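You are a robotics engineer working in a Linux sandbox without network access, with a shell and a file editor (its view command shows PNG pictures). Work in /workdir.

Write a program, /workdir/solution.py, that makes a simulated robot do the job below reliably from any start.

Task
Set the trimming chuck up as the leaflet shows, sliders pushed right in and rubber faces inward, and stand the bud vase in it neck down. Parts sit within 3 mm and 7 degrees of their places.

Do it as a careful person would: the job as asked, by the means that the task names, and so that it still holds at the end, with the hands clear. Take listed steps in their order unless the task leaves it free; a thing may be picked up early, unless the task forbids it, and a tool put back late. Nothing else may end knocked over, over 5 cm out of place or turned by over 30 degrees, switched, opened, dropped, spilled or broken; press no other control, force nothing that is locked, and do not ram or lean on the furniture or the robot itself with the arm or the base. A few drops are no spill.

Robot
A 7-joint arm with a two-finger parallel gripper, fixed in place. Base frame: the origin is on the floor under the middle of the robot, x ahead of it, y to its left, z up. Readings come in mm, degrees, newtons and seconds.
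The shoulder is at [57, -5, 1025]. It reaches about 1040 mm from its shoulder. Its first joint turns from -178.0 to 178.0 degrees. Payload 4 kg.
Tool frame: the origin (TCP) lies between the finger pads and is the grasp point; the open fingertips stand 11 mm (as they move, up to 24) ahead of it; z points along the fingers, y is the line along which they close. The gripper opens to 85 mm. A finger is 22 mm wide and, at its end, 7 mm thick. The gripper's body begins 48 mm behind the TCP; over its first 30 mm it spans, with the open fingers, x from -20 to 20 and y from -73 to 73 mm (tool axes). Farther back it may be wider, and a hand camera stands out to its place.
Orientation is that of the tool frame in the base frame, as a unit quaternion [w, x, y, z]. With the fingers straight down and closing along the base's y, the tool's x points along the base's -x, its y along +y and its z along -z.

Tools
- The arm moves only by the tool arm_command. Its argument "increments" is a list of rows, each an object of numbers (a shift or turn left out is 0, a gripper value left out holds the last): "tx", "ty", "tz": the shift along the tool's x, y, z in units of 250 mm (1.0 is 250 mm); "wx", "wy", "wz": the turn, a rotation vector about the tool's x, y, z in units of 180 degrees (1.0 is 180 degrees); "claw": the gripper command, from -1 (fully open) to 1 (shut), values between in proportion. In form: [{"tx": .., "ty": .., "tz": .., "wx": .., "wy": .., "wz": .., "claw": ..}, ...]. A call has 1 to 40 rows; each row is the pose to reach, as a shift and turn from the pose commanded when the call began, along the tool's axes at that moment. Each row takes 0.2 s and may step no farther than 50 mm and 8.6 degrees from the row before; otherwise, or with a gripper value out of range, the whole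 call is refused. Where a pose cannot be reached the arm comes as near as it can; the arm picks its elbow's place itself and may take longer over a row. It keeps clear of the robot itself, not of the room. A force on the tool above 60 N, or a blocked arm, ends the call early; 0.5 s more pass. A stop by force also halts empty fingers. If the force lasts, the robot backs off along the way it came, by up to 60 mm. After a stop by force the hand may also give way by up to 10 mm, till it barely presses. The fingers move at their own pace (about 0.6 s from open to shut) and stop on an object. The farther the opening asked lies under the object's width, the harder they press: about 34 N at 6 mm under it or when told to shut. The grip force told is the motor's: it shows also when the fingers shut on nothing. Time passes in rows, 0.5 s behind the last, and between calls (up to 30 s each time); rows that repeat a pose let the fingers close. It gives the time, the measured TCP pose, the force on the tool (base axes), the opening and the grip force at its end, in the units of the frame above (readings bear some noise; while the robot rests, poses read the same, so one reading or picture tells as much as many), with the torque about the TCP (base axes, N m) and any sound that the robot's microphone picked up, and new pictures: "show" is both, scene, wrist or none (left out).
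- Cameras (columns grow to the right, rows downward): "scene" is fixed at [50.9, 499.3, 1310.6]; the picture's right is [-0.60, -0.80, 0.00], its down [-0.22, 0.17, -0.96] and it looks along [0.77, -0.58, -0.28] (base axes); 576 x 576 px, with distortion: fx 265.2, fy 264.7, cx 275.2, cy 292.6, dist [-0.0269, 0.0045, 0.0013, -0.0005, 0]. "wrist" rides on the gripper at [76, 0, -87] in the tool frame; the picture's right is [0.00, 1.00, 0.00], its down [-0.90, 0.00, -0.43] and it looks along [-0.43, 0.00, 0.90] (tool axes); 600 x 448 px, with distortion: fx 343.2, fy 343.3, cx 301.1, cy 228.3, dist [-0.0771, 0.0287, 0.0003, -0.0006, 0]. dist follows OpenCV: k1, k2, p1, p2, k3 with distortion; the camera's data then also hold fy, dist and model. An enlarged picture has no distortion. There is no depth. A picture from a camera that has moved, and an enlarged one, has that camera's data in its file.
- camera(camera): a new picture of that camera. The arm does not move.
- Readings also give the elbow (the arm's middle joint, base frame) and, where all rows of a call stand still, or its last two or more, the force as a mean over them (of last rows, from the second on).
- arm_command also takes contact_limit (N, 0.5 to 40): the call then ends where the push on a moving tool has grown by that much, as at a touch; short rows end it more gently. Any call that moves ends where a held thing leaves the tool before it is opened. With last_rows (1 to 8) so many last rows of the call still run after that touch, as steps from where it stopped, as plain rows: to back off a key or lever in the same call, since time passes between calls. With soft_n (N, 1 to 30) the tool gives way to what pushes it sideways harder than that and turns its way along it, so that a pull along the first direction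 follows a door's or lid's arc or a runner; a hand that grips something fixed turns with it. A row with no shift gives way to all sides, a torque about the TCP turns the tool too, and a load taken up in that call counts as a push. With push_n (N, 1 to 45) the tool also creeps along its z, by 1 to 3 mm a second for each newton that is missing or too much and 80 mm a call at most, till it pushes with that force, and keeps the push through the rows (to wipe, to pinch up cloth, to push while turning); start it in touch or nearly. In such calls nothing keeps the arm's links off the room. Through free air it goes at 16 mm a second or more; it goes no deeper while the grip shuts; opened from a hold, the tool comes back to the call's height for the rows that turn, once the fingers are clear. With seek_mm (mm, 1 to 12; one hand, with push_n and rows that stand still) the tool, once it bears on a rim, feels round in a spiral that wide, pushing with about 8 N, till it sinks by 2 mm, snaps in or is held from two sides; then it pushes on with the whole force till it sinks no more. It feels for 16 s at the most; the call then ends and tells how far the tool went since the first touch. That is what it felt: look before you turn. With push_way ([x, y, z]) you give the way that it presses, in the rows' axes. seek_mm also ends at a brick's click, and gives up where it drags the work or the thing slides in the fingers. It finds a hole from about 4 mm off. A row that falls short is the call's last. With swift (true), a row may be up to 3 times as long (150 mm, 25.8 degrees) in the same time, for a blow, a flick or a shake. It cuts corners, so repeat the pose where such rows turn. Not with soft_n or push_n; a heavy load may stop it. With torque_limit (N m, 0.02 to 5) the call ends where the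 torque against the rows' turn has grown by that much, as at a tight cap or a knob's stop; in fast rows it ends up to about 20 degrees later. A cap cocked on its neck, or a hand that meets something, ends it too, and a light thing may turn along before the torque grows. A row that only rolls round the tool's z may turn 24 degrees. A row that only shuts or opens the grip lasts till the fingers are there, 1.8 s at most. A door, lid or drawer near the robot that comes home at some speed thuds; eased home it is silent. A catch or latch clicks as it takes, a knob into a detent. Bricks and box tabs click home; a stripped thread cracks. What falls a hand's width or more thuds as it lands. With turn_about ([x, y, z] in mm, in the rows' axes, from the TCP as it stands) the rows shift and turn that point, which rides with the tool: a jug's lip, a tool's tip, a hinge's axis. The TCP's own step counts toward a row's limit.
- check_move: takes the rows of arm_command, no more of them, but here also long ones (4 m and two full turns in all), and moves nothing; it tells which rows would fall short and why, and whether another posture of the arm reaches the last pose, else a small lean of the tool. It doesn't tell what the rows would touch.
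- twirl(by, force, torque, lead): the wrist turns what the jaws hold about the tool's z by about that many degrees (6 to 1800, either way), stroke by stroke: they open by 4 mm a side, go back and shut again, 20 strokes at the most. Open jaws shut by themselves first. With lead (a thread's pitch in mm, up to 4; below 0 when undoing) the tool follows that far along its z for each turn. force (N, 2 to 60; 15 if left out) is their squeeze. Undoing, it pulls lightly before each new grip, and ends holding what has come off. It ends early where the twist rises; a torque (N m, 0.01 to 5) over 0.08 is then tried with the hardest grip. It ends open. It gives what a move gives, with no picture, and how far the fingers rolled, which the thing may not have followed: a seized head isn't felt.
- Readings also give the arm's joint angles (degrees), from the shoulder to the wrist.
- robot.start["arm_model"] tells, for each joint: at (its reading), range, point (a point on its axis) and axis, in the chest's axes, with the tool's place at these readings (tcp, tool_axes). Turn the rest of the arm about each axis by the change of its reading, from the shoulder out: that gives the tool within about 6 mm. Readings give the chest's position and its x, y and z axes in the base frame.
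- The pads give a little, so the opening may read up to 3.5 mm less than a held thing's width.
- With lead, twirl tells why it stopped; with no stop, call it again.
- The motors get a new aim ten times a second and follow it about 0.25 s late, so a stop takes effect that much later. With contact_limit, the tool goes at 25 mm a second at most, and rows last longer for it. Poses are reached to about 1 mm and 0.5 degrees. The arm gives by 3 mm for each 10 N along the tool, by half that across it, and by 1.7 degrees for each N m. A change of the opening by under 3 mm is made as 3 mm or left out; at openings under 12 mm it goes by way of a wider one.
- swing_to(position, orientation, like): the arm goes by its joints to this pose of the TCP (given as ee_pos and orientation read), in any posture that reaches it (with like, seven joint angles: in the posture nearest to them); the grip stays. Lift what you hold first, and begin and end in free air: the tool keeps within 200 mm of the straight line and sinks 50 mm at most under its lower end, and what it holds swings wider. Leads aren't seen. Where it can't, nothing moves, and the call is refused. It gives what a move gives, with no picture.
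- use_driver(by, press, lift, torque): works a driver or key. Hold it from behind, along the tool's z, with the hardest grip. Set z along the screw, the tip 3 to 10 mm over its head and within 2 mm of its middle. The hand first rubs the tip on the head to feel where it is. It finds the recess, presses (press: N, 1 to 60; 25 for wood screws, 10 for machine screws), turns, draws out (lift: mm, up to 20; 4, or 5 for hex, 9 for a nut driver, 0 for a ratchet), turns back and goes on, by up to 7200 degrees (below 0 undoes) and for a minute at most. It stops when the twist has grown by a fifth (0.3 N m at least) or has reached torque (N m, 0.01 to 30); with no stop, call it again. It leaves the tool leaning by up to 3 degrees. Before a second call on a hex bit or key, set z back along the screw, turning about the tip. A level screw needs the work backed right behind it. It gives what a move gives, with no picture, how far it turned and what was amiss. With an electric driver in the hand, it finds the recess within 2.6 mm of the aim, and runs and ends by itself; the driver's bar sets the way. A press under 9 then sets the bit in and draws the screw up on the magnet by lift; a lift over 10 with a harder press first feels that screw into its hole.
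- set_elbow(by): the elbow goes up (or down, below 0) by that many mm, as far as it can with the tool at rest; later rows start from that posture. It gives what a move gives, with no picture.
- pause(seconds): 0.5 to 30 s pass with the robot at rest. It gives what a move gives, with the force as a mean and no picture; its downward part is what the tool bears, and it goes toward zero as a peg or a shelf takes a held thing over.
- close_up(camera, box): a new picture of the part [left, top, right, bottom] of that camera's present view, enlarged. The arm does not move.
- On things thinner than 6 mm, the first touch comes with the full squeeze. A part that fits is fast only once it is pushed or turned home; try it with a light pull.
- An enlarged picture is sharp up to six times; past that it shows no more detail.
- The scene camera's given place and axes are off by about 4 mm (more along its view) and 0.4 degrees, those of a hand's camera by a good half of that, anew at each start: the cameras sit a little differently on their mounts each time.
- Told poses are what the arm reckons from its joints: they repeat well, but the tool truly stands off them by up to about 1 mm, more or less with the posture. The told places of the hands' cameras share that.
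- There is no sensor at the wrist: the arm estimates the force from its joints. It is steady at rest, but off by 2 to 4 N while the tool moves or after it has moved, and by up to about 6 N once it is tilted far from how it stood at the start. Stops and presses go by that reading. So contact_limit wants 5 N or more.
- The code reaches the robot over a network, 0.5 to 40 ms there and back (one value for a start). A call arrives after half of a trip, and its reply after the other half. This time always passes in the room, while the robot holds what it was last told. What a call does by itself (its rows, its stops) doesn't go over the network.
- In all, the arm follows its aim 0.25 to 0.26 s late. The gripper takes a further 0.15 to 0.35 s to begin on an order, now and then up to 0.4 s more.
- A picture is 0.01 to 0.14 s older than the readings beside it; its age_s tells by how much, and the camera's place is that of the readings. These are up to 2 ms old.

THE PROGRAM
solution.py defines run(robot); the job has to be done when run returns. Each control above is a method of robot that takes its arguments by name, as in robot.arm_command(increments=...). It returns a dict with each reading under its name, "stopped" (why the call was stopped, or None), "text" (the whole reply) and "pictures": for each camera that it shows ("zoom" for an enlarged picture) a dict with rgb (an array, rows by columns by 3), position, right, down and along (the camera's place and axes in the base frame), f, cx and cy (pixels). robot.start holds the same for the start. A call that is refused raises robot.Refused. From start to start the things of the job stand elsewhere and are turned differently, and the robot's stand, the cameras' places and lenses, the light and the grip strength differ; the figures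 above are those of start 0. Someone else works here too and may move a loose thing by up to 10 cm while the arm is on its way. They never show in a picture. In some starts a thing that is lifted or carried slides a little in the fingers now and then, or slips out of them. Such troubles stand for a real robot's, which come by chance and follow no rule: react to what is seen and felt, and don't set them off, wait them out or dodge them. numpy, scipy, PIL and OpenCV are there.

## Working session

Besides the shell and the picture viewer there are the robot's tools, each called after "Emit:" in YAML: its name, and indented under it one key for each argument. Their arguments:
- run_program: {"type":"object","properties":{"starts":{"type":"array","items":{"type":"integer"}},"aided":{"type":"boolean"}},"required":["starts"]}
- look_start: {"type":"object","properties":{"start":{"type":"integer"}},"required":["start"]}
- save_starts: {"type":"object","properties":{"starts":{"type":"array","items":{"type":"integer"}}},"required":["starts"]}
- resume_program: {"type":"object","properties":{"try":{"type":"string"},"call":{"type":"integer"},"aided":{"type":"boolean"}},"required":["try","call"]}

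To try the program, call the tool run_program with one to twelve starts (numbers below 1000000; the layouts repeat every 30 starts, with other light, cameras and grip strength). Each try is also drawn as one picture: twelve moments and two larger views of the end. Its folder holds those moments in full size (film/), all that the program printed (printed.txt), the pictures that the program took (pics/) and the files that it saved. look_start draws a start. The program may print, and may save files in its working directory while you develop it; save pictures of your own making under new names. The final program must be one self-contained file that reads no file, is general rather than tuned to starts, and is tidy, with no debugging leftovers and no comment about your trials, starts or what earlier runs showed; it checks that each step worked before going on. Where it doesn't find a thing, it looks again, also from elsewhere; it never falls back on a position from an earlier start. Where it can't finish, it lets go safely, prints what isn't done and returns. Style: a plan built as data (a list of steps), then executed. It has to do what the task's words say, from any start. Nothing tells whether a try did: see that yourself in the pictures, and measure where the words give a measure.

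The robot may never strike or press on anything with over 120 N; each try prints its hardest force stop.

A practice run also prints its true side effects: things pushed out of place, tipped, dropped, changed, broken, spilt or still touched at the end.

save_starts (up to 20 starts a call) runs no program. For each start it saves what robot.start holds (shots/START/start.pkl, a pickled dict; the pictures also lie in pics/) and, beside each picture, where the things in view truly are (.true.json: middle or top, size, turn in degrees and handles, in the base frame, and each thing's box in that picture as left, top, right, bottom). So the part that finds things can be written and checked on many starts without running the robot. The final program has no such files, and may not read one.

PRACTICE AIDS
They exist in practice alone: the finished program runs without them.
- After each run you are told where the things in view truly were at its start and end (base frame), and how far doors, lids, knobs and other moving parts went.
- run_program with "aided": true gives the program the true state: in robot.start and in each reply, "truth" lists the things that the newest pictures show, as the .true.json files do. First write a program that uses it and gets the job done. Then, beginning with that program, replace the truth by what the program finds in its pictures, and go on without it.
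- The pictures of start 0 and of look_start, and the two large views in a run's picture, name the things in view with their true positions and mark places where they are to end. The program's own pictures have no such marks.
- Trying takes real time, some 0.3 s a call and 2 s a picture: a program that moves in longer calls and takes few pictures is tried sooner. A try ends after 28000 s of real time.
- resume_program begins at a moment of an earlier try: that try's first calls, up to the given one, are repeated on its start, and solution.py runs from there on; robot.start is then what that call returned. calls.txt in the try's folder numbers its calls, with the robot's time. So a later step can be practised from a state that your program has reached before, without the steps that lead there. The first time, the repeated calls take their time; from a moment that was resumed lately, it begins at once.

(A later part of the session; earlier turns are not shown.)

```bash
cd /workdir/dev/src; cat 1_frames* 2_shapes* 3_vision*
```

```text
"""Sets up the trimming chuck (sliders, rods, jaws) and stands the bud vase in it, neck down.

Lengths are in mm and angles in degrees. A pose is a 4 x 4 matrix, in the base frame unless said.
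The wrist camera finds the parts by fitting their shapes to its pictures; PLAN, at the end of the
file, lists the steps.
"""
from dataclasses import dataclass
from functools import cached_property, lru_cache
from itertools import product
from typing import Callable, NamedTuple

import cv2
import numpy as np
from numpy.linalg import inv, norm
from scipy import ndimage
from scipy.spatial import ConvexHull
from scipy.spatial.transform import Rotation


class Trouble(Exception):
    """A step did not go as it should."""


# ---------------------------------------------------------------------------------------- poses

def frame(rotation=np.eye(3), origin=(0, 0, 0)):
    pose = np.eye(4)
    pose[:3, :3], pose[:3, 3] = rotation, origin
    return pose


def shift(x=0.0, y=0.0, z=0.0):
    return frame(origin=(x, y, z))


def spin(vector):
    return frame(cv2.Rodrigues(np.radians(np.asarray(vector, float)))[0])


def turn(x=0.0, y=0.0, z=0.0):
    return spin((x, y, z))


def twist(six):
    return shift(*six[:3]) @ spin(six[3:6])


def rotvec(pose):
    return Rotation.from_matrix(pose[:3, :3]).as_rotvec(degrees=True)


def apply(pose, points):
    return np.asarray(points, float) @ pose[:3, :3].T + pose[:3, 3]


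def wrap(angle):
    return (angle + 180) % 360 - 180


def heading(vector):
    return np.degrees(np.arctan2(vector[1], vector[0]))


def apart(a, b):
    """The distance and the angle between two poses."""
    return norm(a[:3, 3] - b[:3, 3]), norm(rotvec(inv(a) @ b))


# --------------------------------------------------------------------------------------- shapes

def box(x0, x1, y0, y1, z0, z1):
    return np.array(list(product((x0, x1), (y0, y1), (z0, z1))), float)


def rectangle(a, b, x=0.0):
    return [(x + a, b), (x - a, b), (x - a, -b), (x + a, -b)]


def arc(radius, angles):
    return [(radius * np.cos(a), radius * np.sin(a)) for a in np.radians(angles)]


def prism(corners, z0, z1):
    return np.array([(x, y, z) for x, y in corners for z in (z0, z1)], float)


def chain(corners, z, trim=0.0):
    """The edges from corner to corner at one height, each shortened at both ends."""
    points = np.array([(x, y, z) for x, y in corners], float)
    ways = [(b - a) / norm(b - a) for a, b in zip(points, points[1:])]
    return [(a + trim * way, b - trim * way) for a, b, way in zip(points, points[1:], ways)]


def ring(corners, z, trim=0.0):
    return chain(corners + corners[:1], z, trim)


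def posts(corners, z0, z1):
    return [((x, y, z0), (x, y, z1)) for x, y in corners]


def half_spaces(corners):
    return np.unique(ConvexHull(corners).equations.round(6), axis=0)


def yaws(count):
    return [turn(z=360 * k / count) for k in range(count)]


class Shape:
    """A rigid thing: convex pieces with their colours, and the edges that a picture shows of it.

    likes: turns after which it looks the same; rests: turns in which it can lie on a flat top;
    holds: (closing direction about z, width there, point between the pads, bites beyond it).
    """

    def __init__(self, name, pieces, edges, solids=None, likes=None, rests=(), holds=(), spacing=1.5):
        self.name, self.pieces, self.holds = name, pieces, holds
        self.solids = [half_spaces(s) for s in solids or [corners for corners, _ in pieces]]
        self.corners = np.vstack([corners for corners, _ in pieces])
        self.middle = (self.corners.min(0) + self.corners.max(0)) / 2
        self.radius = norm(self.corners - self.middle, axis=1).max()
        self.colour = pieces[0][1]
        self.likes = [shift(*self.middle) @ like @ shift(*-self.middle) for like in likes or [np.eye(4)]]
        self.rests = [self.laid(rest) for rest in [np.eye(4), *rests]]
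        points, tangents = [], []
        for a, b in np.array(edges, float):
            count = max(1, round(norm(b - a) / spacing))
            points += [a + (b - a) * (0.08 + 0.84 * (k + 0.5) / count) for k in range(count)]
            tangents += [(b - a) / norm(b - a)] * count
        self.points, self.tangents = np.array(points), np.array(tangents)

    def laid(self, rotation):
        """The pose with this turn in which the thing lies on the plane z = 0, over the origin."""
        pose = rotation @ shift(*-self.middle)
        return shift(z=-apply(pose, self.corners)[:, 2].min()) @ pose

    def outline(self, eye):
        """Points on the edges that may show from eye, and the edges' directions there."""
        return self.points, self.tangents


class Round(Shape):
    """A thing turned about z, given by its profile of (radius, height)."""

    def __init__(self, name, profile, waist, colour, **rest):
        around = np.arange(0, 360, 15)
        pieces = [(np.array([(x, y, z) for r, z in part for x, y in arc(r, around)]), colour)
                  for part in (profile[waist:], profile[:waist + 1])]
        super().__init__(name, pieces, ring(arc(profile[-1][0], np.arange(0, 360, 6)), profile[-1][1]), **rest)
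        radii, heights = np.array(profile, float).T
        self.heights = np.arange(0.5, heights[-1] - 0.5, 0.05)
        self.radii = ndimage.gaussian_filter1d(np.interp(self.heights, heights, radii), 16, mode='nearest')
        self.solids = [half_spaces(pieces[0][0] * (0.97, 0.97, 1))]

    def outline(self, eye):
        slope = np.gradient(self.radii, self.heights)
        cosine = (self.radii - slope * (self.heights - eye[2])) / max(norm(eye[:2]), 1e-6)
        seen = abs(cosine) < 1
        points, tangents = [self.points], [self.tangents]
        for side in (1, -1):
            angle = np.radians(heading(eye)) + side * np.arccos(cosine[seen])
            outward = np.c_[np.cos(angle), np.sin(angle)]
            rim = np.c_[outward * self.radii[seen, None], self.heights[seen]]
            spaced = np.flatnonzero(np.diff(np.cumsum(norm(np.diff(rim, axis=0), axis=1)) // 2))
            along = np.cross(np.c_[outward, -slope[seen]], rim - eye)[spaced]
            points.append(rim[spaced])
            tangents.append(along / norm(along, axis=1, keepdims=True))
        return np.vstack(points), np.vstack(tangents)


PLATE_RADIUS, PLATE_TOP, HUB_TOP, SLOT_FLOOR = 115.0, 25.25, 27.0, 12.2
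SLOT_MOUTH, SLOT_HOME = 98.0, 56.0            # a slider's distance from the plate's middle
ROD_FOOT, JAW_FOOT, JAW_HOLE = 28.2, 82.2, 8.0
BLOCK_HOLES = [shift(x, 0, 6) for x in (-36, 0, 36)]


def make_plate():
    hub = arc(40 / np.cos(np.pi / 6), np.arange(30, 390, 60))
    rim = arc(114.45, np.linspace(9, 111, 35))
    edges, solids = ring(hub, HUB_TOP), [prism(hub, 0, HUB_TOP)]
    slot = chain(rim, PLATE_TOP) + chain(arc(114.7, np.linspace(-7, 7, 6)), 12.5)
    walls = [prism(rim[::3] + [rim[-1], (113, 15.8), (9.1, 15.8), (-42.8, 105.8)], 0, 25)]
    for side in (1, -1):
        for x0, y0, x1, y1, z in ((40, 11.1, 73, 11.1, 26.5), (40, 18.6, 78, 18.6, 26.8), (78, 15.1, 78, 18.6, 26.8),
                                  (78, 15.8, 113, 15.8, 25), (78, 15.8, 113, 15.8, 12.8)):
            slot += chain([(x0, side * y0), (x1, side * y1)], z)
        walls.append(box(40, 73, side * 11.1, side * 18.6, 22, 26.6))
    for third in yaws(3):
        edges += [apply(third, edge) for edge in slot]
        solids += [apply(third, wall) for wall in walls]
    pieces = [prism(arc(PLATE_RADIUS, np.arange(0, 360, 10)), 0, PLATE_TOP), prism(hub, 0, HUB_TOP)]
    pieces += [apply(third, box(40, 78, -18.6, 18.6, 0, HUB_TOP)) for third in yaws(3)]
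    return Shape('plate', [(piece, 'grey') for piece in pieces], edges, solids, likes=yaws(3), spacing=3.0)


def make_slider():
    edges = (ring(rectangle(15.2, 9.2), 36, 1.5) + ring(rectangle(16, 15), 5, 3) + ring(rectangle(16, 15), 0, 3)
             + ring(rectangle(6.9, 6.9), 36) + ring(rectangle(5.3, 5.3), 34.5) + posts(rectangle(15.6, 9.6), 7, 34))
    foot = box(-16, 16, -15, 15, 0, 5)
    solids = [foot, box(-15.4, 15.4, -9.4, 9.4, 0, 33.5)]
    for side in (1, -1):
        solids += [box(side * 6.3, side * 15.4, -9.4, 9.4, 0, 36), box(-15.4, 15.4, side * 6.3, side * 9.4, 0, 36)]
    return Shape('slider', [(box(-16, 16, -10, 10, 0, 36), 'blue'), (foot, 'blue')], edges, solids, likes=yaws(2),
                 rests=[turn(y=90), turn(x=99.2), turn(x=180)],
                 holds=[(0, 20, (0, 0, 26), (7, 3, -1)), (90, 32, (0, 0, 26), (7, 3, -1))])


def make_rod():
    edges = posts(rectangle(5, 5), 2, 68)
    for half, z in ((4, 0), (5, 1), (5, 69), (4, 70)):
        edges += ring(rectangle(half, half), z)
    solid = np.vstack([box(-5, 5, -5, 5, 1, 69), box(-4, 4, -4, 4, 0, 70)])
    return Shape('rod', [(box(-5, 5, -5, 5, 0, 70), 'steel')], edges, [solid],
                 likes=[yaw @ end for end in (np.eye(4), turn(x=180)) for yaw in yaws(4)], rests=[turn(y=90)],
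                 holds=[(0, 10, (0, 0, 56), (10, 6, 2, -3.5, -7.5))])


def make_jaw():
    body = rectangle(16.75, 11, 2.25)
    rubber = np.vstack([box(-19, -14.5, -10.5, 10.5, 0, 20), [(-14.5, 10.5, 28), (-14.5, -10.5, 28)]])
    edges = (ring(rectangle(16.3, 10.55, 2.25), 27.65) + ring(body, 0) + posts(body, 1, 27)
             + ring(rectangle(6.9, 6.9, JAW_HOLE), 0) + posts([(-19, 10.5), (-19, -10.5)], 0, 20)
             + chain([(-19, 10.5), (-19, -10.5)], 0) + chain([(-19, 10.5), (-19, -10.5)], 20))
    pieces = [(prism(body, 0, 28), 'orange'), (rubber, 'dark')]
    return Shape('jaw', pieces, edges, [prism(body, 0, 27.5), rubber],
                 rests=[turn(x=90), turn(x=-90), turn(x=180), turn(y=90), turn(y=-90)],
                 holds=[(0, 22, (3, 0, 14), (7, 3, -1)), (90, 38, (0, 0, 14), (7, 3, -1))])


def make_block():
    edges = ring(rectangle(57.5, 23), 24, 4) + ring(rectangle(57.5, 23), 0, 4)
    for hole in BLOCK_HOLES:
        edges += ring(rectangle(6.7, 6.7, hole[0, 3]), 24)
    return Shape('block', [(box(-57.5, 57.5, -23, 23, 0, 24), 'wood')], edges, likes=yaws(2), spacing=2.5)


def make_vase():
    profile = [(13, 0), (14.5, 1.5), (14.5, 3), (12, 8), (11.5, 24), (13.5, 30), (24, 47), (28, 55), (28, 97.5),
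               (27.1, 100), (25.3, 103), (23.3, 106)]
    return Round('vase', profile, 4, 'pale', likes=yaws(24), rests=[turn(y=90)],
                 holds=[(0, 56, (0, 0, 93), (6, 3)), (0, 56, (0, 0, 76), (12,))])


PLATE, SLIDER, ROD, JAW, BLOCK, VASE = make_plate(), make_slider(), make_rod(), make_jaw(), make_block(), make_vase()
SLIDER_HEAD = Shape('slider', [(box(-16, 16, -10, 10, 14, 36), 'blue')], ring(rectangle(16, 10), 36))    # over the slot


def seat(shape, slot):
    """Where a part belongs, in the plate's frame."""
    along = {SLIDER: shift(SLOT_HOME, 0, SLOT_FLOOR), ROD: shift(SLOT_HOME, 0, ROD_FOOT),
             JAW: shift(SLOT_HOME - JAW_HOLE, 0, JAW_FOOT), VASE: shift(z=HUB_TOP)}
    return turn(z=120 * slot) @ along[shape]


def seated(shape, slot, pose):
    """Whether a part at this pose in the plate's frame is in its place, as closely as pictures tell."""
    goal = seat(shape, slot)
    return (norm(apply(pose, shape.middle) - apply(goal, shape.middle)) < (2.2 if shape is SLIDER else 4)
            and min(apart(pose @ like, goal)[1] for like in shape.likes) < 10)


def fingertip(gap):
    """How far the fingertips stand ahead of the TCP."""
    return min(24.0, 11 + 57.15 * (np.sqrt(1 - (gap / 114.3 - 0.096) ** 2) - 0.76))


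def finger_boxes(gap):
    """Pads, backings and knuckles, in the tool frame."""
    tip, half = fingertip(gap), gap / 2
    return [box(-x, x, side * (half + y0), side * (half + y1), tip - z0, tip - z1) for side in (1, -1)
            for x, y0, y1, z0, z1 in ((11, 0, 7.5, 38, 0), (8, 7, 14, 38, 6), (15, 1, 31, 56, 33))]


def palm_boxes(gap):
    """Links, body, camera and wrist, in the tool frame."""
    wide = 54 + gap / 4
    return [box(-20, 20, -wide, wide, -100, -48), box(-45, 45, -48, 48, -330, -98), box(-52, -27, -20, 20, -120, -76),
            box(35, 102, -26, 26, -129, -76), box(35, 81, -50, 50, -167, -135)]


@dataclass(eq=False)
class Thing:
    shape: Shape
    pose: np.ndarray

    @property
    def middle(self):
        return apply(self.pose, self.shape.middle)

    @property
    def upright(self):
        return self.pose[2, 2] > 0.97


# --------------------------------------------------------------------------------------- vision

TABLE_COLOUR = np.array([135, 175, 135], np.float32)


def picture_pose(picture):
    axes = np.column_stack([picture['right'], picture['down'], picture['along']])
    return frame(Rotation.from_matrix(axes).as_matrix(), picture['position'])


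def hidden(eye, points, solids):
    """Which points lie behind one of the convex solids, as seen from eye."""
    result = np.zeros(len(points), bool)
    for planes in solids:
        start, rate = planes[:, :3] @ eye + planes[:, 3] + 0.25, (points - eye) @ planes[:, :3].T
        crossing = -start / np.where(rate == 0, 1e-12, rate)
        enters, leaves = np.where(rate < 0, crossing, 0).max(1), np.where(rate >= 0, crossing, 1).min(1)
        result |= np.maximum(enters, 0) < np.minimum(leaves, 1)
    return result


def fill(image, pixels, value):
    """Paints the convex hull of some points."""
    cv2.fillConvexPoly(image, cv2.convexHull(np.clip(pixels * 16, -1e5, 1e5).round().astype(np.int32)), value, shift=4)


def disc(radius):
    return cv2.getStructuringElement(cv2.MORPH_ELLIPSE, (2 * round(radius) + 1,) * 2)


class Camera:
    """What is known of the wrist camera: its told mount, the error of that, and its colour cast."""

    def __init__(self, mount):
        self.mount, self.offset, self.gain = mount, np.eye(4), np.ones(3, np.float32)

    def balance(self, views):
        """Takes the green table top as the measure of colour and brightness."""
        pixels = np.vstack([view.rgb[::4, ::4].reshape(-1, 3) for view in views])
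        hue, saturation, value = cv2.cvtColor(pixels[None], cv2.COLOR_RGB2HSV)[0].T
        green = pixels[(hue > 70) & (hue < 170) & (saturation > 0.1) & (value > 60)]
        if len(green) < 500:
            raise Trouble('the table is not in sight')
        self.gain = TABLE_COLOUR / np.median(green, axis=0)


class View:
    """One wrist picture, freed of distortion, with the hand's pose and opening at that time."""

    def __init__(self, picture, tool, gap, camera):
        self.focal = np.array([picture['f'], picture.get('fy', picture['f'])], float)
        self.centre = np.array([picture['cx'], picture['cy']], float)
        rgb = np.ascontiguousarray(picture['rgb'])
        if 'dist' in picture:
            lens = np.vstack([np.c_[np.diag(self.focal), self.centre], (0, 0, 1)])
            rgb = cv2.undistort(rgb, lens, np.array(picture['dist'], float))
        self.rgb = cv2.GaussianBlur(rgb.astype(np.float32), (0, 0), 0.7)
        self.size = np.array(rgb.shape[1::-1])
        self.told, self.tool, self.gap, self.camera = picture_pose(picture), tool, gap, camera

    @property
    def pose(self):
        return self.told @ self.camera.offset

    def project(self, points):
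        """The pixels of points, and how many mm a pixel spans there."""
        pose = self.pose
        seen = (points - pose[:3, 3]) @ pose[:3, :3]
        depth = np.maximum(seen[:, 2], 1.0)
        return seen[:, :2] / depth[:, None] * self.focal + self.centre, depth / self.focal[0]

    def onto(self, plane):
        """The homography from a plane, given by two axes and its origin, to the picture."""
        return np.vstack([np.c_[np.diag(self.focal), self.centre], (0, 0, 1)]) @ (inv(self.pose) @ plane)[:3]

    def compare(self, earlier, height):
        """Steel has no colour of its own: narrows it down to what differs from an earlier view from here."""
        plane = shift(z=height)[:, (0, 1, 3)]
        for other in earlier:
            distance, angle = apart(other.pose, self.pose)
            if distance < 25 and angle < 3:
                before = cv2.warpPerspective(other.rgb, self.onto(plane) @ inv(other.onto(plane)), tuple(self.size),
                                             borderMode=cv2.BORDER_REPLICATE)
                before *= np.median(((self.rgb + 1) / (before + 1))[self.open], axis=0)
                beyond = np.maximum(cv2.erode(before, disc(2)) - self.rgb, self.rgb - cv2.dilate(before, disc(2)))
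                self.masks['steel'] &= ((beyond - 0.08 * before) * self.camera.gain).max(2) > 6
                return

    @cached_property
    def masks(self):
        rgb = cv2.GaussianBlur(self.rgb, (0, 0), 0.7) * self.camera.gain
        hue, saturation, value = cv2.split(cv2.cvtColor(rgb, cv2.COLOR_RGB2HSV))
        red, green, blue = cv2.split(rgb)
        table = (green - np.maximum(red, blue) > 0.115 * green) & (saturation < 0.6) & (value > 40)
        masks = {'green': table,
                 'blue': (hue > 195) & (hue < 245) & (saturation > np.where(value > 150, 0.24, 0.45)) & (value > 35),
                 'orange': (hue > 8) & (hue < 39) & (saturation > 0.42) & (value > 60),
                 'wood': (hue > 39) & (hue < 68) & (saturation > 0.25) & (saturation < 0.66) & (value > 70),
                 'pale': (hue > 52) & (hue < 115) & (saturation > 0.06) & (saturation < 0.36) & (value > 60) & ~table,
                 'dark': value < 62}
        return {**masks, 'steel': ~(table | masks['blue'] | masks['orange'] | masks['wood'])}

    @cached_property
    def hand(self):
        return [half_spaces(corners) for corners in finger_boxes(self.gap) + palm_boxes(self.gap)[:1]]

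    @cached_property
    def open(self):
        """The pixels that the hand leaves free."""
        free = np.ones(self.rgb.shape[:2], np.uint8)
        for corners in finger_boxes(self.gap) + palm_boxes(self.gap)[:1]:
            fill(free, self.project(apply(self.tool, corners))[0], 0)
        return cv2.erode(free, disc(3)) > 0

    def cover(self, things):
        """The pixels that these things take up."""
        image = np.zeros(self.rgb.shape[:2], np.uint8)
        for thing in things:
            for corners, _ in thing.shape.pieces:
                fill(image, self.project(apply(thing.pose, corners))[0], 1)
        return image

    def visible(self, shape, pose, others):
        """The edge points of a shape that this picture can show, and the edges' directions there."""
        eye = self.pose[:3, 3]
        points, tangents = shape.outline(apply(inv(pose), eye))
        pixels, _ = self.project(apply(pose, points))
        keep = np.flatnonzero(((pixels > 4) & (pixels < self.size - 5)).all(1))
        for place, solids in [(pose, shape.solids), (self.tool, self.hand)] + [(o.pose, o.shape.solids) for o in others]:
            into = inv(place)
            keep = keep[~hidden(apply(into, eye), apply(into @ pose, points[keep]), solids)]
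        return points[keep], tangents[keep]

    def edges_near(self, points, tangents, reach):
        """For each point the best edge within reach mm: its pixel, its normal and its strength."""
        pixels, scale = self.project(points)
        along = self.project(points + 0.5 * tangents)[0] - pixels
        along /= np.maximum(norm(along, axis=1, keepdims=True), 1e-9)
        normal = along[:, ::-1] * (1, -1)
        span = int(np.clip(round(reach / np.median(scale)), 2, 30))
        steps = np.arange(-span - 1, span + 1.01, 0.5)
        profile = 0
        for side in range(-2, 3):
            line = ((pixels + side * along)[:, None] + normal[:, None] * steps[:, None]).astype(np.float32)
            profile = profile + cv2.remap(self.rgb, line, None, cv2.INTER_CUBIC, borderMode=cv2.BORDER_REPLICATE) / 5
        slope, steps = norm(profile[:, 2:] - profile[:, :-2], axis=2), steps[1:-1]
        peak = (slope[:, 1:-1] >= slope[:, :-2]) & (slope[:, 1:-1] > slope[:, 2:])
        merit = peak * np.minimum(slope[:, 1:-1], 30) * np.exp(-0.5 * (steps[1:-1] / span) ** 2)
        best = merit.argmax(1) + 1
        before, top, after = (slope[np.arange(len(best)), best + k] for k in (-1, 0, 1))
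        offset = steps[best] + np.clip(0.25 * (before - after) / np.minimum(before - 2 * top + after, -1e-6), -0.5, 0.5)
        return pixels + normal * offset[:, None], normal, top * (merit.max(1) > 0)


def support(views, shape, pose, others=()):
    """The share of a shape's visible outline along which the pictures do show an edge."""
    hits, count = 0, 0
    for view in views:
        points, tangents = view.visible(shape, pose, others)
        if len(points):
            points = apply(pose, points)
            found, _, strength = view.edges_near(points, tangents @ pose[:3, :3].T, 0.8)
            pixels, scale = view.project(points)
            hits += (np.clip((strength - 2) / 5, 0, 1) * (norm(found - pixels, axis=1) < np.maximum(1, 0.6 / scale))).sum()
            count += len(points)
    return hits / max(count, 15)


def align(views, shape, placed, spread, reaches, others=()):
    """Finds the numbers x for which the shape at placed(x, view's index) best meets the edges seen.

    spread tells how far from zero each number is likely to be; reaches are the search widths, in mm.
    """
    spread = np.asarray(spread, float)
    x = np.zeros(len(spread))
    for reach in reaches:
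        matches = []
        for k, view in enumerate(views):
            pose = placed(x, k)
            points, tangents = view.visible(shape, pose, others)
            if len(points):
                found, normal, strength = view.edges_near(apply(pose, points), tangents @ pose[:3, :3].T, reach)
                scale, sure = view.project(apply(pose, points))[1], strength > 4
                weight = scale / np.maximum(0.5, scale)
                matches.append((k, points[sure], found[sure], (normal * weight[:, None])[sure], weight[sure], scale[sure]))
        if not matches:
            break

        def misses(x):
            return np.concatenate([((views[k].project(apply(placed(x, k), points))[0] - found) * normal).sum(1)
                                   for k, points, found, normal, _, _ in matches])

        tolerance = np.concatenate([weight * np.maximum(0.5, reach / 4 / scale) for *_, weight, scale in matches])
        for _ in range(2):
            miss = misses(x)
            slopes = np.column_stack([(misses(x + nudge) - miss) / 1e-3 for nudge in 1e-3 * np.eye(len(x))])
            step = np.zeros(len(x))
            for _ in range(4):
                trust = 1 / (1 + ((miss + slopes @ step) / tolerance) ** 2)
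                step = -np.linalg.solve(slopes.T @ (slopes * trust[:, None]) + np.diag(spread ** -2.0),
                                        slopes.T @ (trust * miss) + x / spread ** 2)
            x = x + step
    return x


ON_TOP = (20, 20, 0.01, 0.01, 0.01, 20)        # the spread of a thing that stands on a known level


def refine(views, thing, reaches, others=(), spread=ON_TOP, pivot=None):
    """The thing as fitted to the edges seen; it may shift along and turn about the pivot's axes."""
    pivot = shift(*thing.middle) if pivot is None else pivot
    rest = inv(pivot) @ thing.pose
    x = align(views, thing.shape, lambda x, _: pivot @ twist(x) @ rest, spread, reaches, others)
    return Thing(thing.shape, pivot @ twist(x) @ rest)


def overlap(views, thing, ignored=None):
    """How well the thing's silhouette agrees with the patches of its colours, from 0 to 1."""
    shared, joint = 0, 0
    pieces = [(apply(thing.pose, corners), colour) for corners, colour in thing.shape.pieces]
    for k, view in enumerate(views):
        eye = view.pose[:3, 3]
        drawn = [(*view.project(corners), colour) for corners, colour in
                 sorted(pieces, key=lambda piece: -norm(piece[0].mean(0) - eye))]
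        pixels, band = np.vstack([pixels for pixels, _, _ in drawn]), max(2.0, 5 / drawn[0][1][0])
        low = np.clip(pixels.min(0) - band, 0, view.size).astype(int)
        high = np.clip(pixels.max(0) + band + 1, 0, view.size).astype(int)
        if (high - low).min() < 4:
            continue
        window = np.s_[low[1]:high[1], low[0]:high[0]]
        labels = np.zeros((high - low)[::-1], np.uint8)
        for pixels, _, colour in drawn:
            fill(labels, pixels - low, 1 if colour == thing.shape.colour else 2)
        free = view.open[window] if ignored is None else view.open[window] & ~ignored[k][window]
        own = view.masks[thing.shape.colour][window]
        near = cv2.dilate(labels, np.ones((2 * int(band) + 1,) * 2, np.uint8)) > 0
        shared += np.count_nonzero(free & np.where(labels == 1, own, (labels == 2) & view.masks['dark'][window]))
        joint += np.count_nonzero(free & ((labels > 0) | (own & near)))
    return shared / max(joint, 200)
```

```bash
cd /workdir/dev/src; cat 4_finders* 5_reach*
```

```text
# -------------------------------------------------------------------------------------- finding

CELL, GRID_CORNER, GRID_SIZE = 2.5, np.array([50.0, -600.0]), (440, 580)      # a raster seen from above
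CELL_PLACES = GRID_CORNER + CELL * np.stack(np.meshgrid(*map(np.arange, GRID_SIZE)), -1)
LEAFLET_SLOPE = 2.0


def cells(points):
    return (np.asarray(points)[..., :2] - GRID_CORNER) / CELL


def peak_place(merit):
    return CELL_PLACES[np.unravel_index(merit.argmax(), merit.shape)]


def from_above(views, masks, height, slope=(0, 0)):
    """For each cell of a plane: the share of the views in which it is masked, and their count."""
    total, seen = np.zeros(GRID_SIZE[::-1], np.float32), np.zeros(GRID_SIZE[::-1], np.float32)
    plane = np.array([(CELL, 0, GRID_CORNER[0]), (0, CELL, GRID_CORNER[1]), (*slope, height), (0, 0, 1)])
    for view, mask in zip(views, masks):
        for layer, image in ((total, mask & view.open), (seen, view.open)):
            layer += cv2.warpPerspective(image.astype(np.float32), view.onto(plane), GRID_SIZE,
                                         flags=cv2.INTER_LINEAR | cv2.WARP_INVERSE_MAP)
    return total / np.maximum(seen, 0.5), seen


def colour_from_above(views, colour, height):
    return from_above(views, [view.masks[colour] for view in views], height)[0]


def ring_mean(image, inner, outer):
    span = np.arange(-int(outer / CELL), int(outer / CELL) + 1) * CELL
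    radius = np.hypot(*np.meshgrid(span, span))
    kernel = ((radius >= inner) & (radius <= outer)).astype(np.float32)
    return cv2.filter2D(image, -1, kernel / kernel.sum(), borderType=cv2.BORDER_CONSTANT)


def find_plate(views, levels):
    """The plate, a disc with a dark hub, on a table at about one of the levels; None if it isn't seen."""
    best = (0, None)
    for level in levels:
        green, dark = (colour_from_above(views, colour, level + HUB_TOP) for colour in ('green', 'dark'))
        likeness = (np.minimum(ring_mean(green, 120, 136), 0.7) * 2 - 2 * ring_mean(green * (1 - dark), 45, 110)
                    + ring_mean(dark, 0, 38) - ring_mean(dark, 48, 110))
        if likeness.max() > best[0]:
            best = likeness.max(), shift(*peak_place(likeness), level)
    if best[0] < 1:
        return None
    spread = (20, 20, 20 if len(levels) > 1 else 0.01, 0.01, 0.01, 20)
    fits = [refine(views, Thing(PLATE, best[1] @ turn(z=yaw)), (9, 5, 3), spread=spread) for yaw in range(0, 120, 15)]
    plate = refine(views, max(fits, key=lambda fit: support(views, PLATE, fit.pose)), (3, 2), spread=spread)
    return plate if support(views, PLATE, plate.pose) > 0.3 else None


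def calibrate(views, plate):
    """Corrects the camera's mount from views of the plate from several sides; returns the plate."""
    def placed(x, k):
        eye = views[k].pose
        return (eye @ inv(twist(x[4:10])) @ shift(*x[10 + 3 * k:13 + 3 * k]) @ inv(eye)
                @ plate.pose @ shift(*x[:3]) @ turn(z=x[3]))

    x = align(views, PLATE, placed, [20] * 4 + [1.5] * 3 + [0.2] * 3 + [0.3] * 3 * len(views), (6, 4, 2, 1.5, 1))
    views[0].camera.offset = views[0].camera.offset @ twist(x[4:10])
    return Thing(PLATE, plate.pose @ shift(*x[:3]) @ turn(z=x[3]))


def table_top(views, plate):
    """The cells in which bare table is seen, and those of the whole top with what stands on it."""
    share, seen = from_above(views, [view.masks['green'] for view in views], plate.pose[2, 3])
    bare = cv2.morphologyEx((share * seen > 0.6).astype(np.uint8), cv2.MORPH_OPEN, disc(4))
    top = bare.copy()
    fill(top, cells(apply(plate.pose, PLATE.corners)), 1)
    labels, _ = ndimage.label(top)
    top = (labels == labels[tuple(cells(plate.middle).astype(int)[::-1])]).astype(np.uint8)
    top = ndimage.binary_fill_holes(cv2.morphologyEx(top, cv2.MORPH_CLOSE, disc(40 / CELL)))
    return (bare > 0) & top, top


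def climb(views, thing, ignored, rest=None):
    """Shifts and turns a thing till its silhouette agrees best; one that lies in a rest keeps to it."""
    best = overlap(views, thing, ignored), thing
    axes, pivot = (range(6), shift(*thing.shape.middle)) if rest is None else ((0, 1, 5), inv(rest))
    for size, axis, sign in product((4, 4, 2, 1), axes, (1, -1)):
        move = pivot @ twist(sign * size * np.diag((1, 1, 1, 2.5, 2.5, 2.5))[axis]) @ inv(pivot)
        for _ in range(4):
            moved = Thing(thing.shape, best[1].pose @ move)
            score = overlap(views, moved, ignored)
            if score <= best[0]:
                break
            best = score, moved
    return best


def facing(views, point):
    """The views that have the point in free sight."""
    chosen = []
    for view in views:
        pixel = view.project(point[None])[0][0].round().astype(int)
        if (pixel > 5).all() and (pixel < view.size - 5).all() and view.open[pixel[1], pixel[0]]:
            chosen.append(view)
    return chosen


def screens(views, others):
    """For each view, the pixels taken up by things that may hide or mimic the one sought."""
    return [view.cover([other for other in others if other.shape not in (PLATE, BLOCK)]) > 0 for view in views]


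def likeness(views, thing, others, ignored=None):
    """How well the pictures bear out that the thing is there, from 0 to 1."""
    edges, patches = support(views, thing.shape, thing.pose, others), overlap(views, thing, ignored or screens(views, others))
    return (edges + patches) / 2 if thing.shape is ROD else (edges + 2 * patches) / 3


def best_fit(views, guesses, others, ignored, spread):
    """Of scored guesses, the one that fits best once refined, with its new score."""
    best = 0, None
    for score, thing in guesses:
        if score > max(score for score, _ in guesses) - 0.12:
            thing = refine(views, thing, (3, 1.5), others, spread)
            best = max(best, (likeness(views, thing, others, ignored), thing), key=lambda pair: pair[0])
    return best


def at_rest(views, shape, spot, rests, others):
    """The best pose of a shape that lies flat, in one of the rests, at about the spot; with its score."""
    ignored, guesses = screens(views, others), []
    for rest in rests:
        turns = yaws(1 if shape is VASE and rest is shape.rests[0] else 24)
        things = [Thing(shape, shift(*spot) @ yaw @ rest) for yaw in turns]
        scores = np.array([overlap(views, thing, ignored) for thing in things])
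        peaks = np.flatnonzero((scores >= np.roll(scores, 1)) & (scores >= np.roll(scores, -1)) & (scores > 0.2))
        guesses += [climb(views, things[k], ignored, rest) for k in sorted(peaks, key=lambda k: -scores[k])[:4]]
    return best_fit(views, guesses, others, ignored, (20, 20, 5, 0.01, 0.01, 20) if shape is VASE else ON_TOP)


def anyhow(views, shape, spot, others):
    """The best pose of a shape that leans or lies in any way with its middle at about the spot; with its score."""
    ignored, into = screens(views, others), shift(*-shape.middle)
    things = [Thing(shape, frame(turned, spot) @ into) for turned in Rotation.random(250, random_state=0).as_matrix()]
    things.sort(key=lambda thing: -overlap(views, thing, ignored))
    guesses = [climb(views, thing, ignored) for thing in things[:5]]
    centred = max(guesses, key=lambda pair: pair[0])[1].pose @ inv(into)
    turns = Rotation.create_group('O').as_matrix() if shape in (SLIDER, JAW) else [np.eye(3), turn(x=180)[:3, :3]]
    guesses = [climb(views, Thing(shape, centred @ frame(turned) @ into), ignored) for turned in turns]
    return best_fit(views, guesses, others, ignored, [20] * 6)


def spots(views, shape, heights, region, others, count):
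    """The places over the region where the shape's colour gathers, the likeliest first."""
    masks = [view.masks[shape.colour] & ~screen for view, screen in zip(views, screens(views, others))]
    blur = max(0.3 * np.ptp(shape.corners, axis=0).min(), 6) / CELL
    shares = (from_above(views, masks, height)[0] for height in heights)
    merits = np.array([cv2.GaussianBlur(share, (0, 0), blur) - ring_mean(share, shape.radius + 5, shape.radius + 20)
                       for share in shares])
    merit = merits.max(0)
    peaks = np.argwhere((merit == ndimage.maximum_filter(merit, int(30 / CELL))) & (merit > 0.2) & region)
    return [np.r_[CELL_PLACES[row, column], heights[merits[:, row, column].argmax()]]
            for row, column in sorted(peaks, key=lambda peak: -merit[tuple(peak)])[:count]]


def distinct(scored, count, least):
    """The best of some scored things, each place once."""
    found = []
    for score, thing in sorted(scored, key=lambda pair: -pair[0]):
        if score > least and all(norm(thing.middle - other.middle) > 0.8 * thing.shape.radius for other in found):
            found.append(thing)
    return found[:count]


def find_standing(views, shape, count, level, region, others):
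    """Up to count things of a shape that stand upright on the table."""
    scored = [at_rest(facing(views, spot), shape, np.r_[spot[:2], level], shape.rests[:1], others)
              for spot in spots(views, shape, [level + 0.7 * shape.corners[:, 2].max()], region, others, count + 3)]
    return distinct(scored, count, 0.68)


def find_fallen(views, shape, count, plate, region, others):
    """Up to count things of a shape that have come to lie in any way, on the table or on the chuck."""
    level, scored = plate.pose[2, 3], []
    for spot in spots(views, shape, level + np.arange(6, 130, 8), region, others, count + 3):
        near = sorted(facing(views, spot), key=lambda view: view.project(spot[None])[1][0])[:6]
        out = norm(spot[:2] - plate.middle[:2])
        under = HUB_TOP if out < 40 else PLATE_TOP if out < PLATE_RADIUS else 0
        flat = at_rest(near, shape, np.r_[spot[:2], level + under], shape.rests, others)
        score, leaning = anyhow(near, shape, spot, others)
        trace('fallen', shape.name, spot, flat[0], flat[1] or '', score, leaning or '')
        scored.append(flat if flat[0] > score - 0.04 else (score, leaning))
        if len(distinct(scored, count, 0.75)) == count:
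            break
    return distinct(scored, count, 0.6)


def leaflet_heights(views, level, top):
    """How high the leaflets rise: they stand at the edge of the free table and lean away from it."""
    heights = np.zeros(top.shape, np.float32)
    pale = ((colour_from_above(views, 'pale', level) > 0.5) & ~top).astype(np.uint8)
    pale = cv2.morphologyEx(cv2.morphologyEx(pale, cv2.MORPH_OPEN, disc(2)), cv2.MORPH_CLOSE, disc(8))
    columns, rows = np.meshgrid(*map(np.arange, GRID_SIZE))
    beside = cv2.dilate(top.astype(np.uint8), disc(6))
    for outline in cv2.findContours(pale, cv2.RETR_EXTERNAL, cv2.CHAIN_APPROX_SIMPLE)[0]:
        hull = cv2.convexHull(outline)
        if cv2.contourArea(hull) * CELL ** 2 < 5000:
            continue
        corners = cv2.approxPolyDP(hull, 2.0, True)[:, 0].astype(float)
        feet = []
        for a, b in zip(corners, np.roll(corners, -1, 0)):
            inward = (b - a)[::-1] * (1, -1) / norm(b - a)
            inward *= np.sign(inward @ (corners.mean(0) - a))
            away = (a + b) / 2 - cells(SHOULDER)
            touch = beside[tuple(np.linspace(a, b, 20).astype(int).T[::-1])].mean()
            feet.append((norm(b - a) * touch * max(0.0, inward @ away / norm(away)) ** 2, a, inward))
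        merit, a, inward = max(feet, key=lambda foot: foot[0])
        if merit > 10:
            area = np.zeros(top.shape, np.uint8)
            fill(area, corners, 1)
            behind, along = (((columns - a[0]) * x + (rows - a[1]) * y) * CELL for x, y in (inward, inward[::-1] * (1, -1)))
            sheet = from_above(views, [view.masks['pale'] for view in views], level + LEAFLET_SLOPE * behind[0, 0],
                               LEAFLET_SLOPE * CELL * inward)[0] > 0.5
            span = along[(cv2.morphologyEx(area * sheet, cv2.MORPH_OPEN, disc(1)) > 0) & (behind < 60)]
            if len(span):
                inside = (along > span.min() - 4) & (along < span.max() + 4) & (behind > -4) & (behind < 200)
                heights = np.maximum(heights, inside * np.clip(12 + LEAFLET_SLOPE * behind, 0, 280))
    return heights.astype(np.float32)


def other_heights(views, level, top, known):
    """How high the things that are not part of the job may be: as far as no view sees past them."""
    clear = [view.masks['green'] | (cv2.dilate(view.cover(known), disc(3)) > 0) for view in views]
    standing = np.zeros(top.shape, np.uint8)
    fill(standing, np.argwhere(top)[:, ::-1].astype(float), 1)
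    heights = np.zeros(top.shape, np.float32)
    for height in range(5, 170, 10):
        share, seen = from_above(views, clear, level + height)
        standing &= (share * seen < 0.6) & (seen > 0.5)
        standing = cv2.morphologyEx(standing, cv2.MORPH_OPEN, disc(1 if height > 5 else 2))
        heights[standing > 0] = height + 10
    return heights


# ---------------------------------------------------------------------------------------- reach

SHOULDER = np.array([60.0, 0.0, 1025.0])
UPPER_ARM, FOREARM, HAND_LENGTH, STRETCH = 420.8, 314.3, 309.5, 718.0
DOWN = turn(x=180)


def wrist_of(pose):
    """The wrist's place, seen from the shoulder."""
    return pose[:3, 3] - HAND_LENGTH * pose[:3, 2] - SHOULDER


def lean_and_yaw(pose):
    """Splits a hand pose into a lean off the vertical and a yaw that is within the last joint's range."""
    fingers = pose[:3, 2]
    axis = np.array([fingers[1], -fingers[0], 0.0])
    lean = axis / max(norm(axis), 1e-9) * np.degrees(np.arctan2(norm(axis), -fingers[2]))
    bearing = heading(wrist_of(pose))
    return lean, bearing + wrap(heading((spin(-lean) @ pose)[:3, 0]) - bearing)


def strain(pose):
    """How awkward a hand pose is for the arm with its elbow up; infinite where it cannot be taken."""
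    wrist, fingers = wrist_of(pose), pose[:3, 2]
    span, level = norm(wrist), norm(wrist[:2])
    if span > STRETCH or level < 230 or fingers[2] > 0.05:
        return np.inf
    outward = np.r_[wrist[:2] / level, 0]
    slope = np.arctan2(wrist[2], level) - np.arccos((span ** 2 + FOREARM ** 2 - UPPER_ARM ** 2) / (2 * span * FOREARM))
    forearm = np.cos(slope) * outward + (0, 0, np.sin(slope))
    under = np.sin(slope) * outward - (0, 0, np.cos(slope))
    bend = np.degrees(np.arccos(np.clip(forearm @ fingers, -1, 1)))
    roll = abs(lean_and_yaw(pose)[1] - heading(wrist))
    if not 14 < bend < 110 or fingers @ under < 0.05 or roll > 176:
        return np.inf
    return max(0, span - 700) / 25 + max(0, 28 - bend) / 12 + max(0, roll - 90) / 70


def within_reach(pose):
    """The pose, drawn level towards the shoulder as far as the arm's length demands."""
    wrist = wrist_of(pose)
    level = np.sqrt(max((STRETCH + 3) ** 2 - wrist[2] ** 2, 1.0))
    return shift(*wrist[:2] * min(0.0, level / norm(wrist[:2]) - 1)) @ pose


def between(a, b, step=40.0, angle_step=7.5):
    """The rows that lead from pose a straight to pose b."""
    (lean_a, yaw_a), (lean_b, yaw_b) = lean_and_yaw(a), lean_and_yaw(b)
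    way, lean, yaw = b[:3, 3] - a[:3, 3], lean_b - lean_a, yaw_b - yaw_a
    count = int(np.ceil(max(1, norm(way) / step, (norm(lean) + abs(yaw)) / angle_step)))
    return [shift(*a[:3, 3] + u * way) @ spin(lean_a + u * lean) @ turn(z=yaw_a + u * yaw) @ DOWN
            for u in np.arange(1, count + 1) / count]


def looking_at(point, distance, yaw, lean):
    """A hand pose whose camera sees the point ahead of the fingers; yaw and lean count from the arm's plane."""
    camera, sight = np.array([76.0, 0, -87]), np.array([-0.24, 0, 0.97])
    rotation = turn(z=heading(point - SHOULDER)) @ turn(y=-lean) @ turn(z=yaw) @ DOWN
    return shift(*point - apply(rotation, camera + distance * sight)) @ rotation
```

```bash
cd /workdir/dev/src; cat 6_planner* 7_arm*
```

```text
# ------------------------------------------------------------------------------------- planning

PICK_HOVER, PLACE_HOVER, VASE_HOVER = 55.0, 34.0, 100.0
OPENING = 15.0                                  # how much wider than a part the fingers open
FINGER_ROOM = 2.4                               # how far the fingers keep above what lies under them


def skin(boxes, spacing):
    """Points all over the faces of some boxes."""
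    points = []
    for corners in boxes:
        low, high = corners.min(0), corners.max(0)
        grid = np.array(list(product(*(np.linspace(a, b, int((b - a) / spacing) + 2) for a, b in zip(low, high)))))
        points.append(grid[(np.isclose(grid, low) | np.isclose(grid, high)).any(1)])
    return np.vstack(points)


@lru_cache(maxsize=None)
def hand_skin(*gaps):
    """Points on the fingers, at each of these openings, and on the rest of the hand."""
    return skin([b for gap in gaps for b in finger_boxes(gap)], 9), skin(palm_boxes(max(gaps)), 18)


@dataclass(eq=False)
class Grasp:
    pose: np.ndarray        # of the TCP, in the part's frame
    width: int
    cost: float


@lru_cache(maxsize=None)
def grasps_of(shape):
    grasps = []
    for rank, (direction, width, point, bites) in enumerate(shape.holds):
        boxes = finger_boxes(width + 1) + palm_boxes(width)
        for side, pitch, (shallow, bite) in product((0, 180), range(-180, 180, 15), enumerate(bites)):
            pose = shift(*point) @ turn(z=direction + side) @ DOWN @ turn(y=pitch) @ shift(z=bite - fingertip(width))
            part = apply(inv(pose), np.vstack([shape.points, shape.corners]))
            if not any(((part > b.min(0)) & (part < b.max(0))).all(1).any() for b in boxes):
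                grasps.append(Grasp(pose, width, 1.2 * rank + 0.35 * shallow))
    return grasps


def shoves():
    """Poses of the shut fingers a little behind a slider, in the slider's frame."""
    poses = []
    for yaw, pitch in product(yaws(4), range(-60, 61, 15)):
        pose = yaw @ DOWN @ turn(y=pitch) @ shift(z=-fingertip(0))
        poses.append(shift(36 + 8 * abs(pose[0, 1]), 0, 19 - apply(pose, hand_skin(0)[0])[:, 2].min()) @ pose)
    return poses


class Space:
    """The heights of all that stands on the table, widened by a small, a middling and a large margin."""

    def __init__(self, ground, things):
        heights = ground.copy()
        for thing in things:
            for corners, _ in thing.shape.pieces:
                corners, area = apply(thing.pose, corners), np.zeros(ground.shape, np.uint8)
                fill(area, cells(corners), 1)
                heights[area > 0] = np.maximum(heights[area > 0], corners[:, 2].max())
        self.tight, self.fair, self.roomy = (cv2.dilate(heights, disc(cells_wide)) for cells_wide in (1, 3, 6))

    @staticmethod
    def headroom(heights, points):
        column, row = np.clip(cells(points).round().astype(int), 0, np.subtract(GRID_SIZE, 1)).T
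        return (points[:, 2] - heights[row, column]).min()

    def site_cost(self, hand, width, hover, room=FINGER_ROOM):
        """How hard it is to come straight down to this hand pose, and to work the fingers there."""
        if hand[2, 2] > 0.05 or abs(hand[2, 1]) > 0.5:
            return np.inf
        cost = max(strain(hand), strain(shift(z=hover) @ hand))
        if cost == np.inf:
            return cost
        fingers, palm = (apply(hand, points) for points in hand_skin(width, width + OPENING))
        if self.headroom(self.tight, fingers) < room or self.headroom(self.fair, palm) < 2 * room:
            return np.inf
        return (cost + np.degrees(np.arccos(min(1.0, -hand[2, 2]))) / 40 + 1.0 * (self.headroom(self.roomy, palm) < 15)
                + 0.8 * (self.headroom(self.fair, fingers) < room) + 0.3 * (self.headroom(self.roomy, fingers) < room))

    def sites(self, thing, grasps, hover):
        """For each grasp its cost at this thing, and the best of the thing's like poses to use."""
        poses = [thing.pose @ like for like in thing.shape.likes]
        costs = np.array([[self.site_cost(pose @ g.pose, g.width, hover) for g in grasps] for pose in poses])
        return costs.min(0), [poses[k] for k in costs.argmin(0)]

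    def route(self, start, goal, gap, load):
        """Rows from start to goal that rise as far as needed; load holds points of a carried part."""
        points = np.vstack([*hand_skin(round(gap)), load])
        for level in np.arange(min(start[2, 3], goal[2, 3]), 1200, 12):
            over_start, over_goal = (shift(z=max(0.0, level - pose[2, 3])) @ pose for pose in (start, goal))
            across = [within_reach(pose) for pose in [over_start] + between(over_start, over_goal, 12, 3)]
            if all(self.headroom(self.roomy, apply(pose, points)) > 14 for pose in across):
                rows = []
                for a, b in ((start, over_start), (over_start, over_goal), (over_goal, goal)):
                    if max(apart(a, b)) > 0.5:
                        rows += [within_reach(pose) for pose in between(a, b, 36) + [b]]
                return rows or [goal]
        raise Trouble('there is no clear way for the hand')

    def parking(self, shape, bare, level, near):
        """The middle of a free patch of the table, where a part may be set down."""
        room = cv2.distanceTransform((bare & (self.tight < level + 1)).astype(np.uint8), cv2.DIST_L2, 5) * CELL
        awkward = np.maximum(0, abs(norm(CELL_PLACES - SHOULDER[:2], axis=2) - 510) - 90)
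        return shift(*peak_place(np.minimum(room, shape.radius + 55) - 0.5 * awkward - 1000 * (room < shape.radius + 6)
                                 - 0.02 * norm(CELL_PLACES - near[:2], axis=2)), level)


def rough_grasps(thing):
    """Grasps round a thing's middle that need not be square to its faces."""
    grasps = []
    for yaw, pitch, bite in product(yaws(24), range(-45, 46, 15), (8, 2, -4)):
        pose = inv(thing.pose) @ shift(*thing.middle) @ yaw @ DOWN @ turn(y=pitch)
        width = round(np.ptp(thing.shape.corners @ pose[:3, 1]))
        skew = np.degrees(np.arccos(min(1.0, abs(pose[:3, 1]).max())))
        if width + OPENING <= 85:
            grasps.append(Grasp(pose @ shift(z=bite - fingertip(width)), width, skew / 20 + (8 - bite) / 10))
    return grasps


@dataclass(eq=False)
class Move:
    thing: Thing            # what to take, in that one of its like poses that the grasp refers to
    grasp: Grasp
    direct: bool            # whether it can go straight to its goal, or is first set down for a better grip
    park: Thing = None      # how to set it down, if that matters


# ------------------------------------------------------------------------------------------ arm

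class Arm:
    """The robot's controls in terms of poses. aim is the commanded pose, pose the measured one."""

    def __init__(self, robot):
        self.robot = robot
        self.note(robot.start)
        self.aim = self.pose
        self.camera = Camera(inv(self.pose) @ picture_pose(robot.start['pictures']['wrist']))

    def note(self, reply):
        w, x, y, z = reply['orientation']
        self.pose = frame(Rotation.from_quat([x, y, z, w]).as_matrix(), reply['ee_pos'])
        self.gap, self.joints = reply['finger_gap'], reply['joint angles']
        return reply

    def send(self, poses, **options):
        steps = [inv(self.aim) @ pose for pose in poses]
        rows = [dict(zip(('tx', 'ty', 'tz', 'wx', 'wy', 'wz'), np.r_[s[:3, 3] / 250, rotvec(s) / 180].tolist()))
                for s in steps]
        reply = self.note(self.robot.arm_command(increments=rows, **options))
        stop = reply['stopped'] or ('a pose is out of reach' if 'out of reach' in reply['text'] else None)
        if stop and 'as much as was asked' not in stop:
            self.aim = self.pose
            raise Trouble(stop)
        return stop

    def follow(self, poses):
        """Runs through the poses in free air."""
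        poses = [row for a, b in zip([self.aim] + poses, poses) for row in between(a, b, 45, 8)]
        for first in range(0, len(poses), 40):
            part = poses[first:first + 40]
            self.send(part)
            slip, twisted = self.pose[:3, 3] - part[-1][:3, 3], rotvec(inv(part[-1]) @ self.pose)
            self.aim = shift(*slip * (1 if norm(slip) > 2 else 0.25)) @ part[-1] @ spin(twisted * (1 if norm(twisted) > 1.5 else 0.1))

    def go(self, pose):
        self.follow(between(self.aim, pose) + [pose])

    def feel(self, way, force):
        """Shifts the hand till it meets that much force; tells whether it did."""
        start, way = self.aim, np.asarray(way, float)
        count = int(norm(way) / 40) + 1
        touched = self.send([shift(*way * (k + 1) / count) @ start for k in range(count)], contact_limit=force)
        share = np.clip((self.pose[:3, 3] - start[:3, 3]) @ way / (way @ way), 0, 1) if touched else 1
        self.aim = shift(*way * share) @ start
        return bool(touched)

    def swing(self, pose, posture):
        x, y, z, w = Rotation.from_matrix(pose[:3, :3]).as_quat().tolist()
        self.note(self.robot.swing_to(position=pose[:3, 3].tolist(), orientation=[w, x, y, z], like=posture))
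        self.aim = pose

    def keep_elbow_up(self):
        if abs(self.joints[2]) > 25:
            self.note(self.robot.set_elbow(by=200))

    def grip(self, gap):
        self.note(self.robot.arm_command(increments=[{'claw': float(np.clip(1 - gap / 42.5, -1, 1))}]))

    def picture(self):
        return View(self.robot.camera(camera='wrist')['pictures']['wrist'], self.pose, self.gap, self.camera)

    def close_up(self, points):
        """An enlarged picture of the part of the view that holds these points."""
        lens = self.robot.start['pictures']['wrist']
        size = np.array(lens['rgb'].shape[1::-1], float)
        seen = apply(inv(self.pose @ self.camera.mount @ self.camera.offset), points)
        pixels = seen[:, :2] / np.maximum(seen[:, 2:], 1.0) * lens['f'] + (lens['cx'], lens['cy'])
        low, high = np.clip([pixels.min(0), pixels.max(0)], 0, size)
        half = size / 2 * np.clip(((high - low + 12) / size).max(), 1 / 6, 0.98)
        middle = np.clip((low + high) / 2, half, size - half)
        reply = self.robot.close_up(camera='wrist', box=np.r_[middle - half, middle + half].round().astype(int).tolist())
        return View(reply['pictures']['zoom'], self.pose, self.gap, self.camera)
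```

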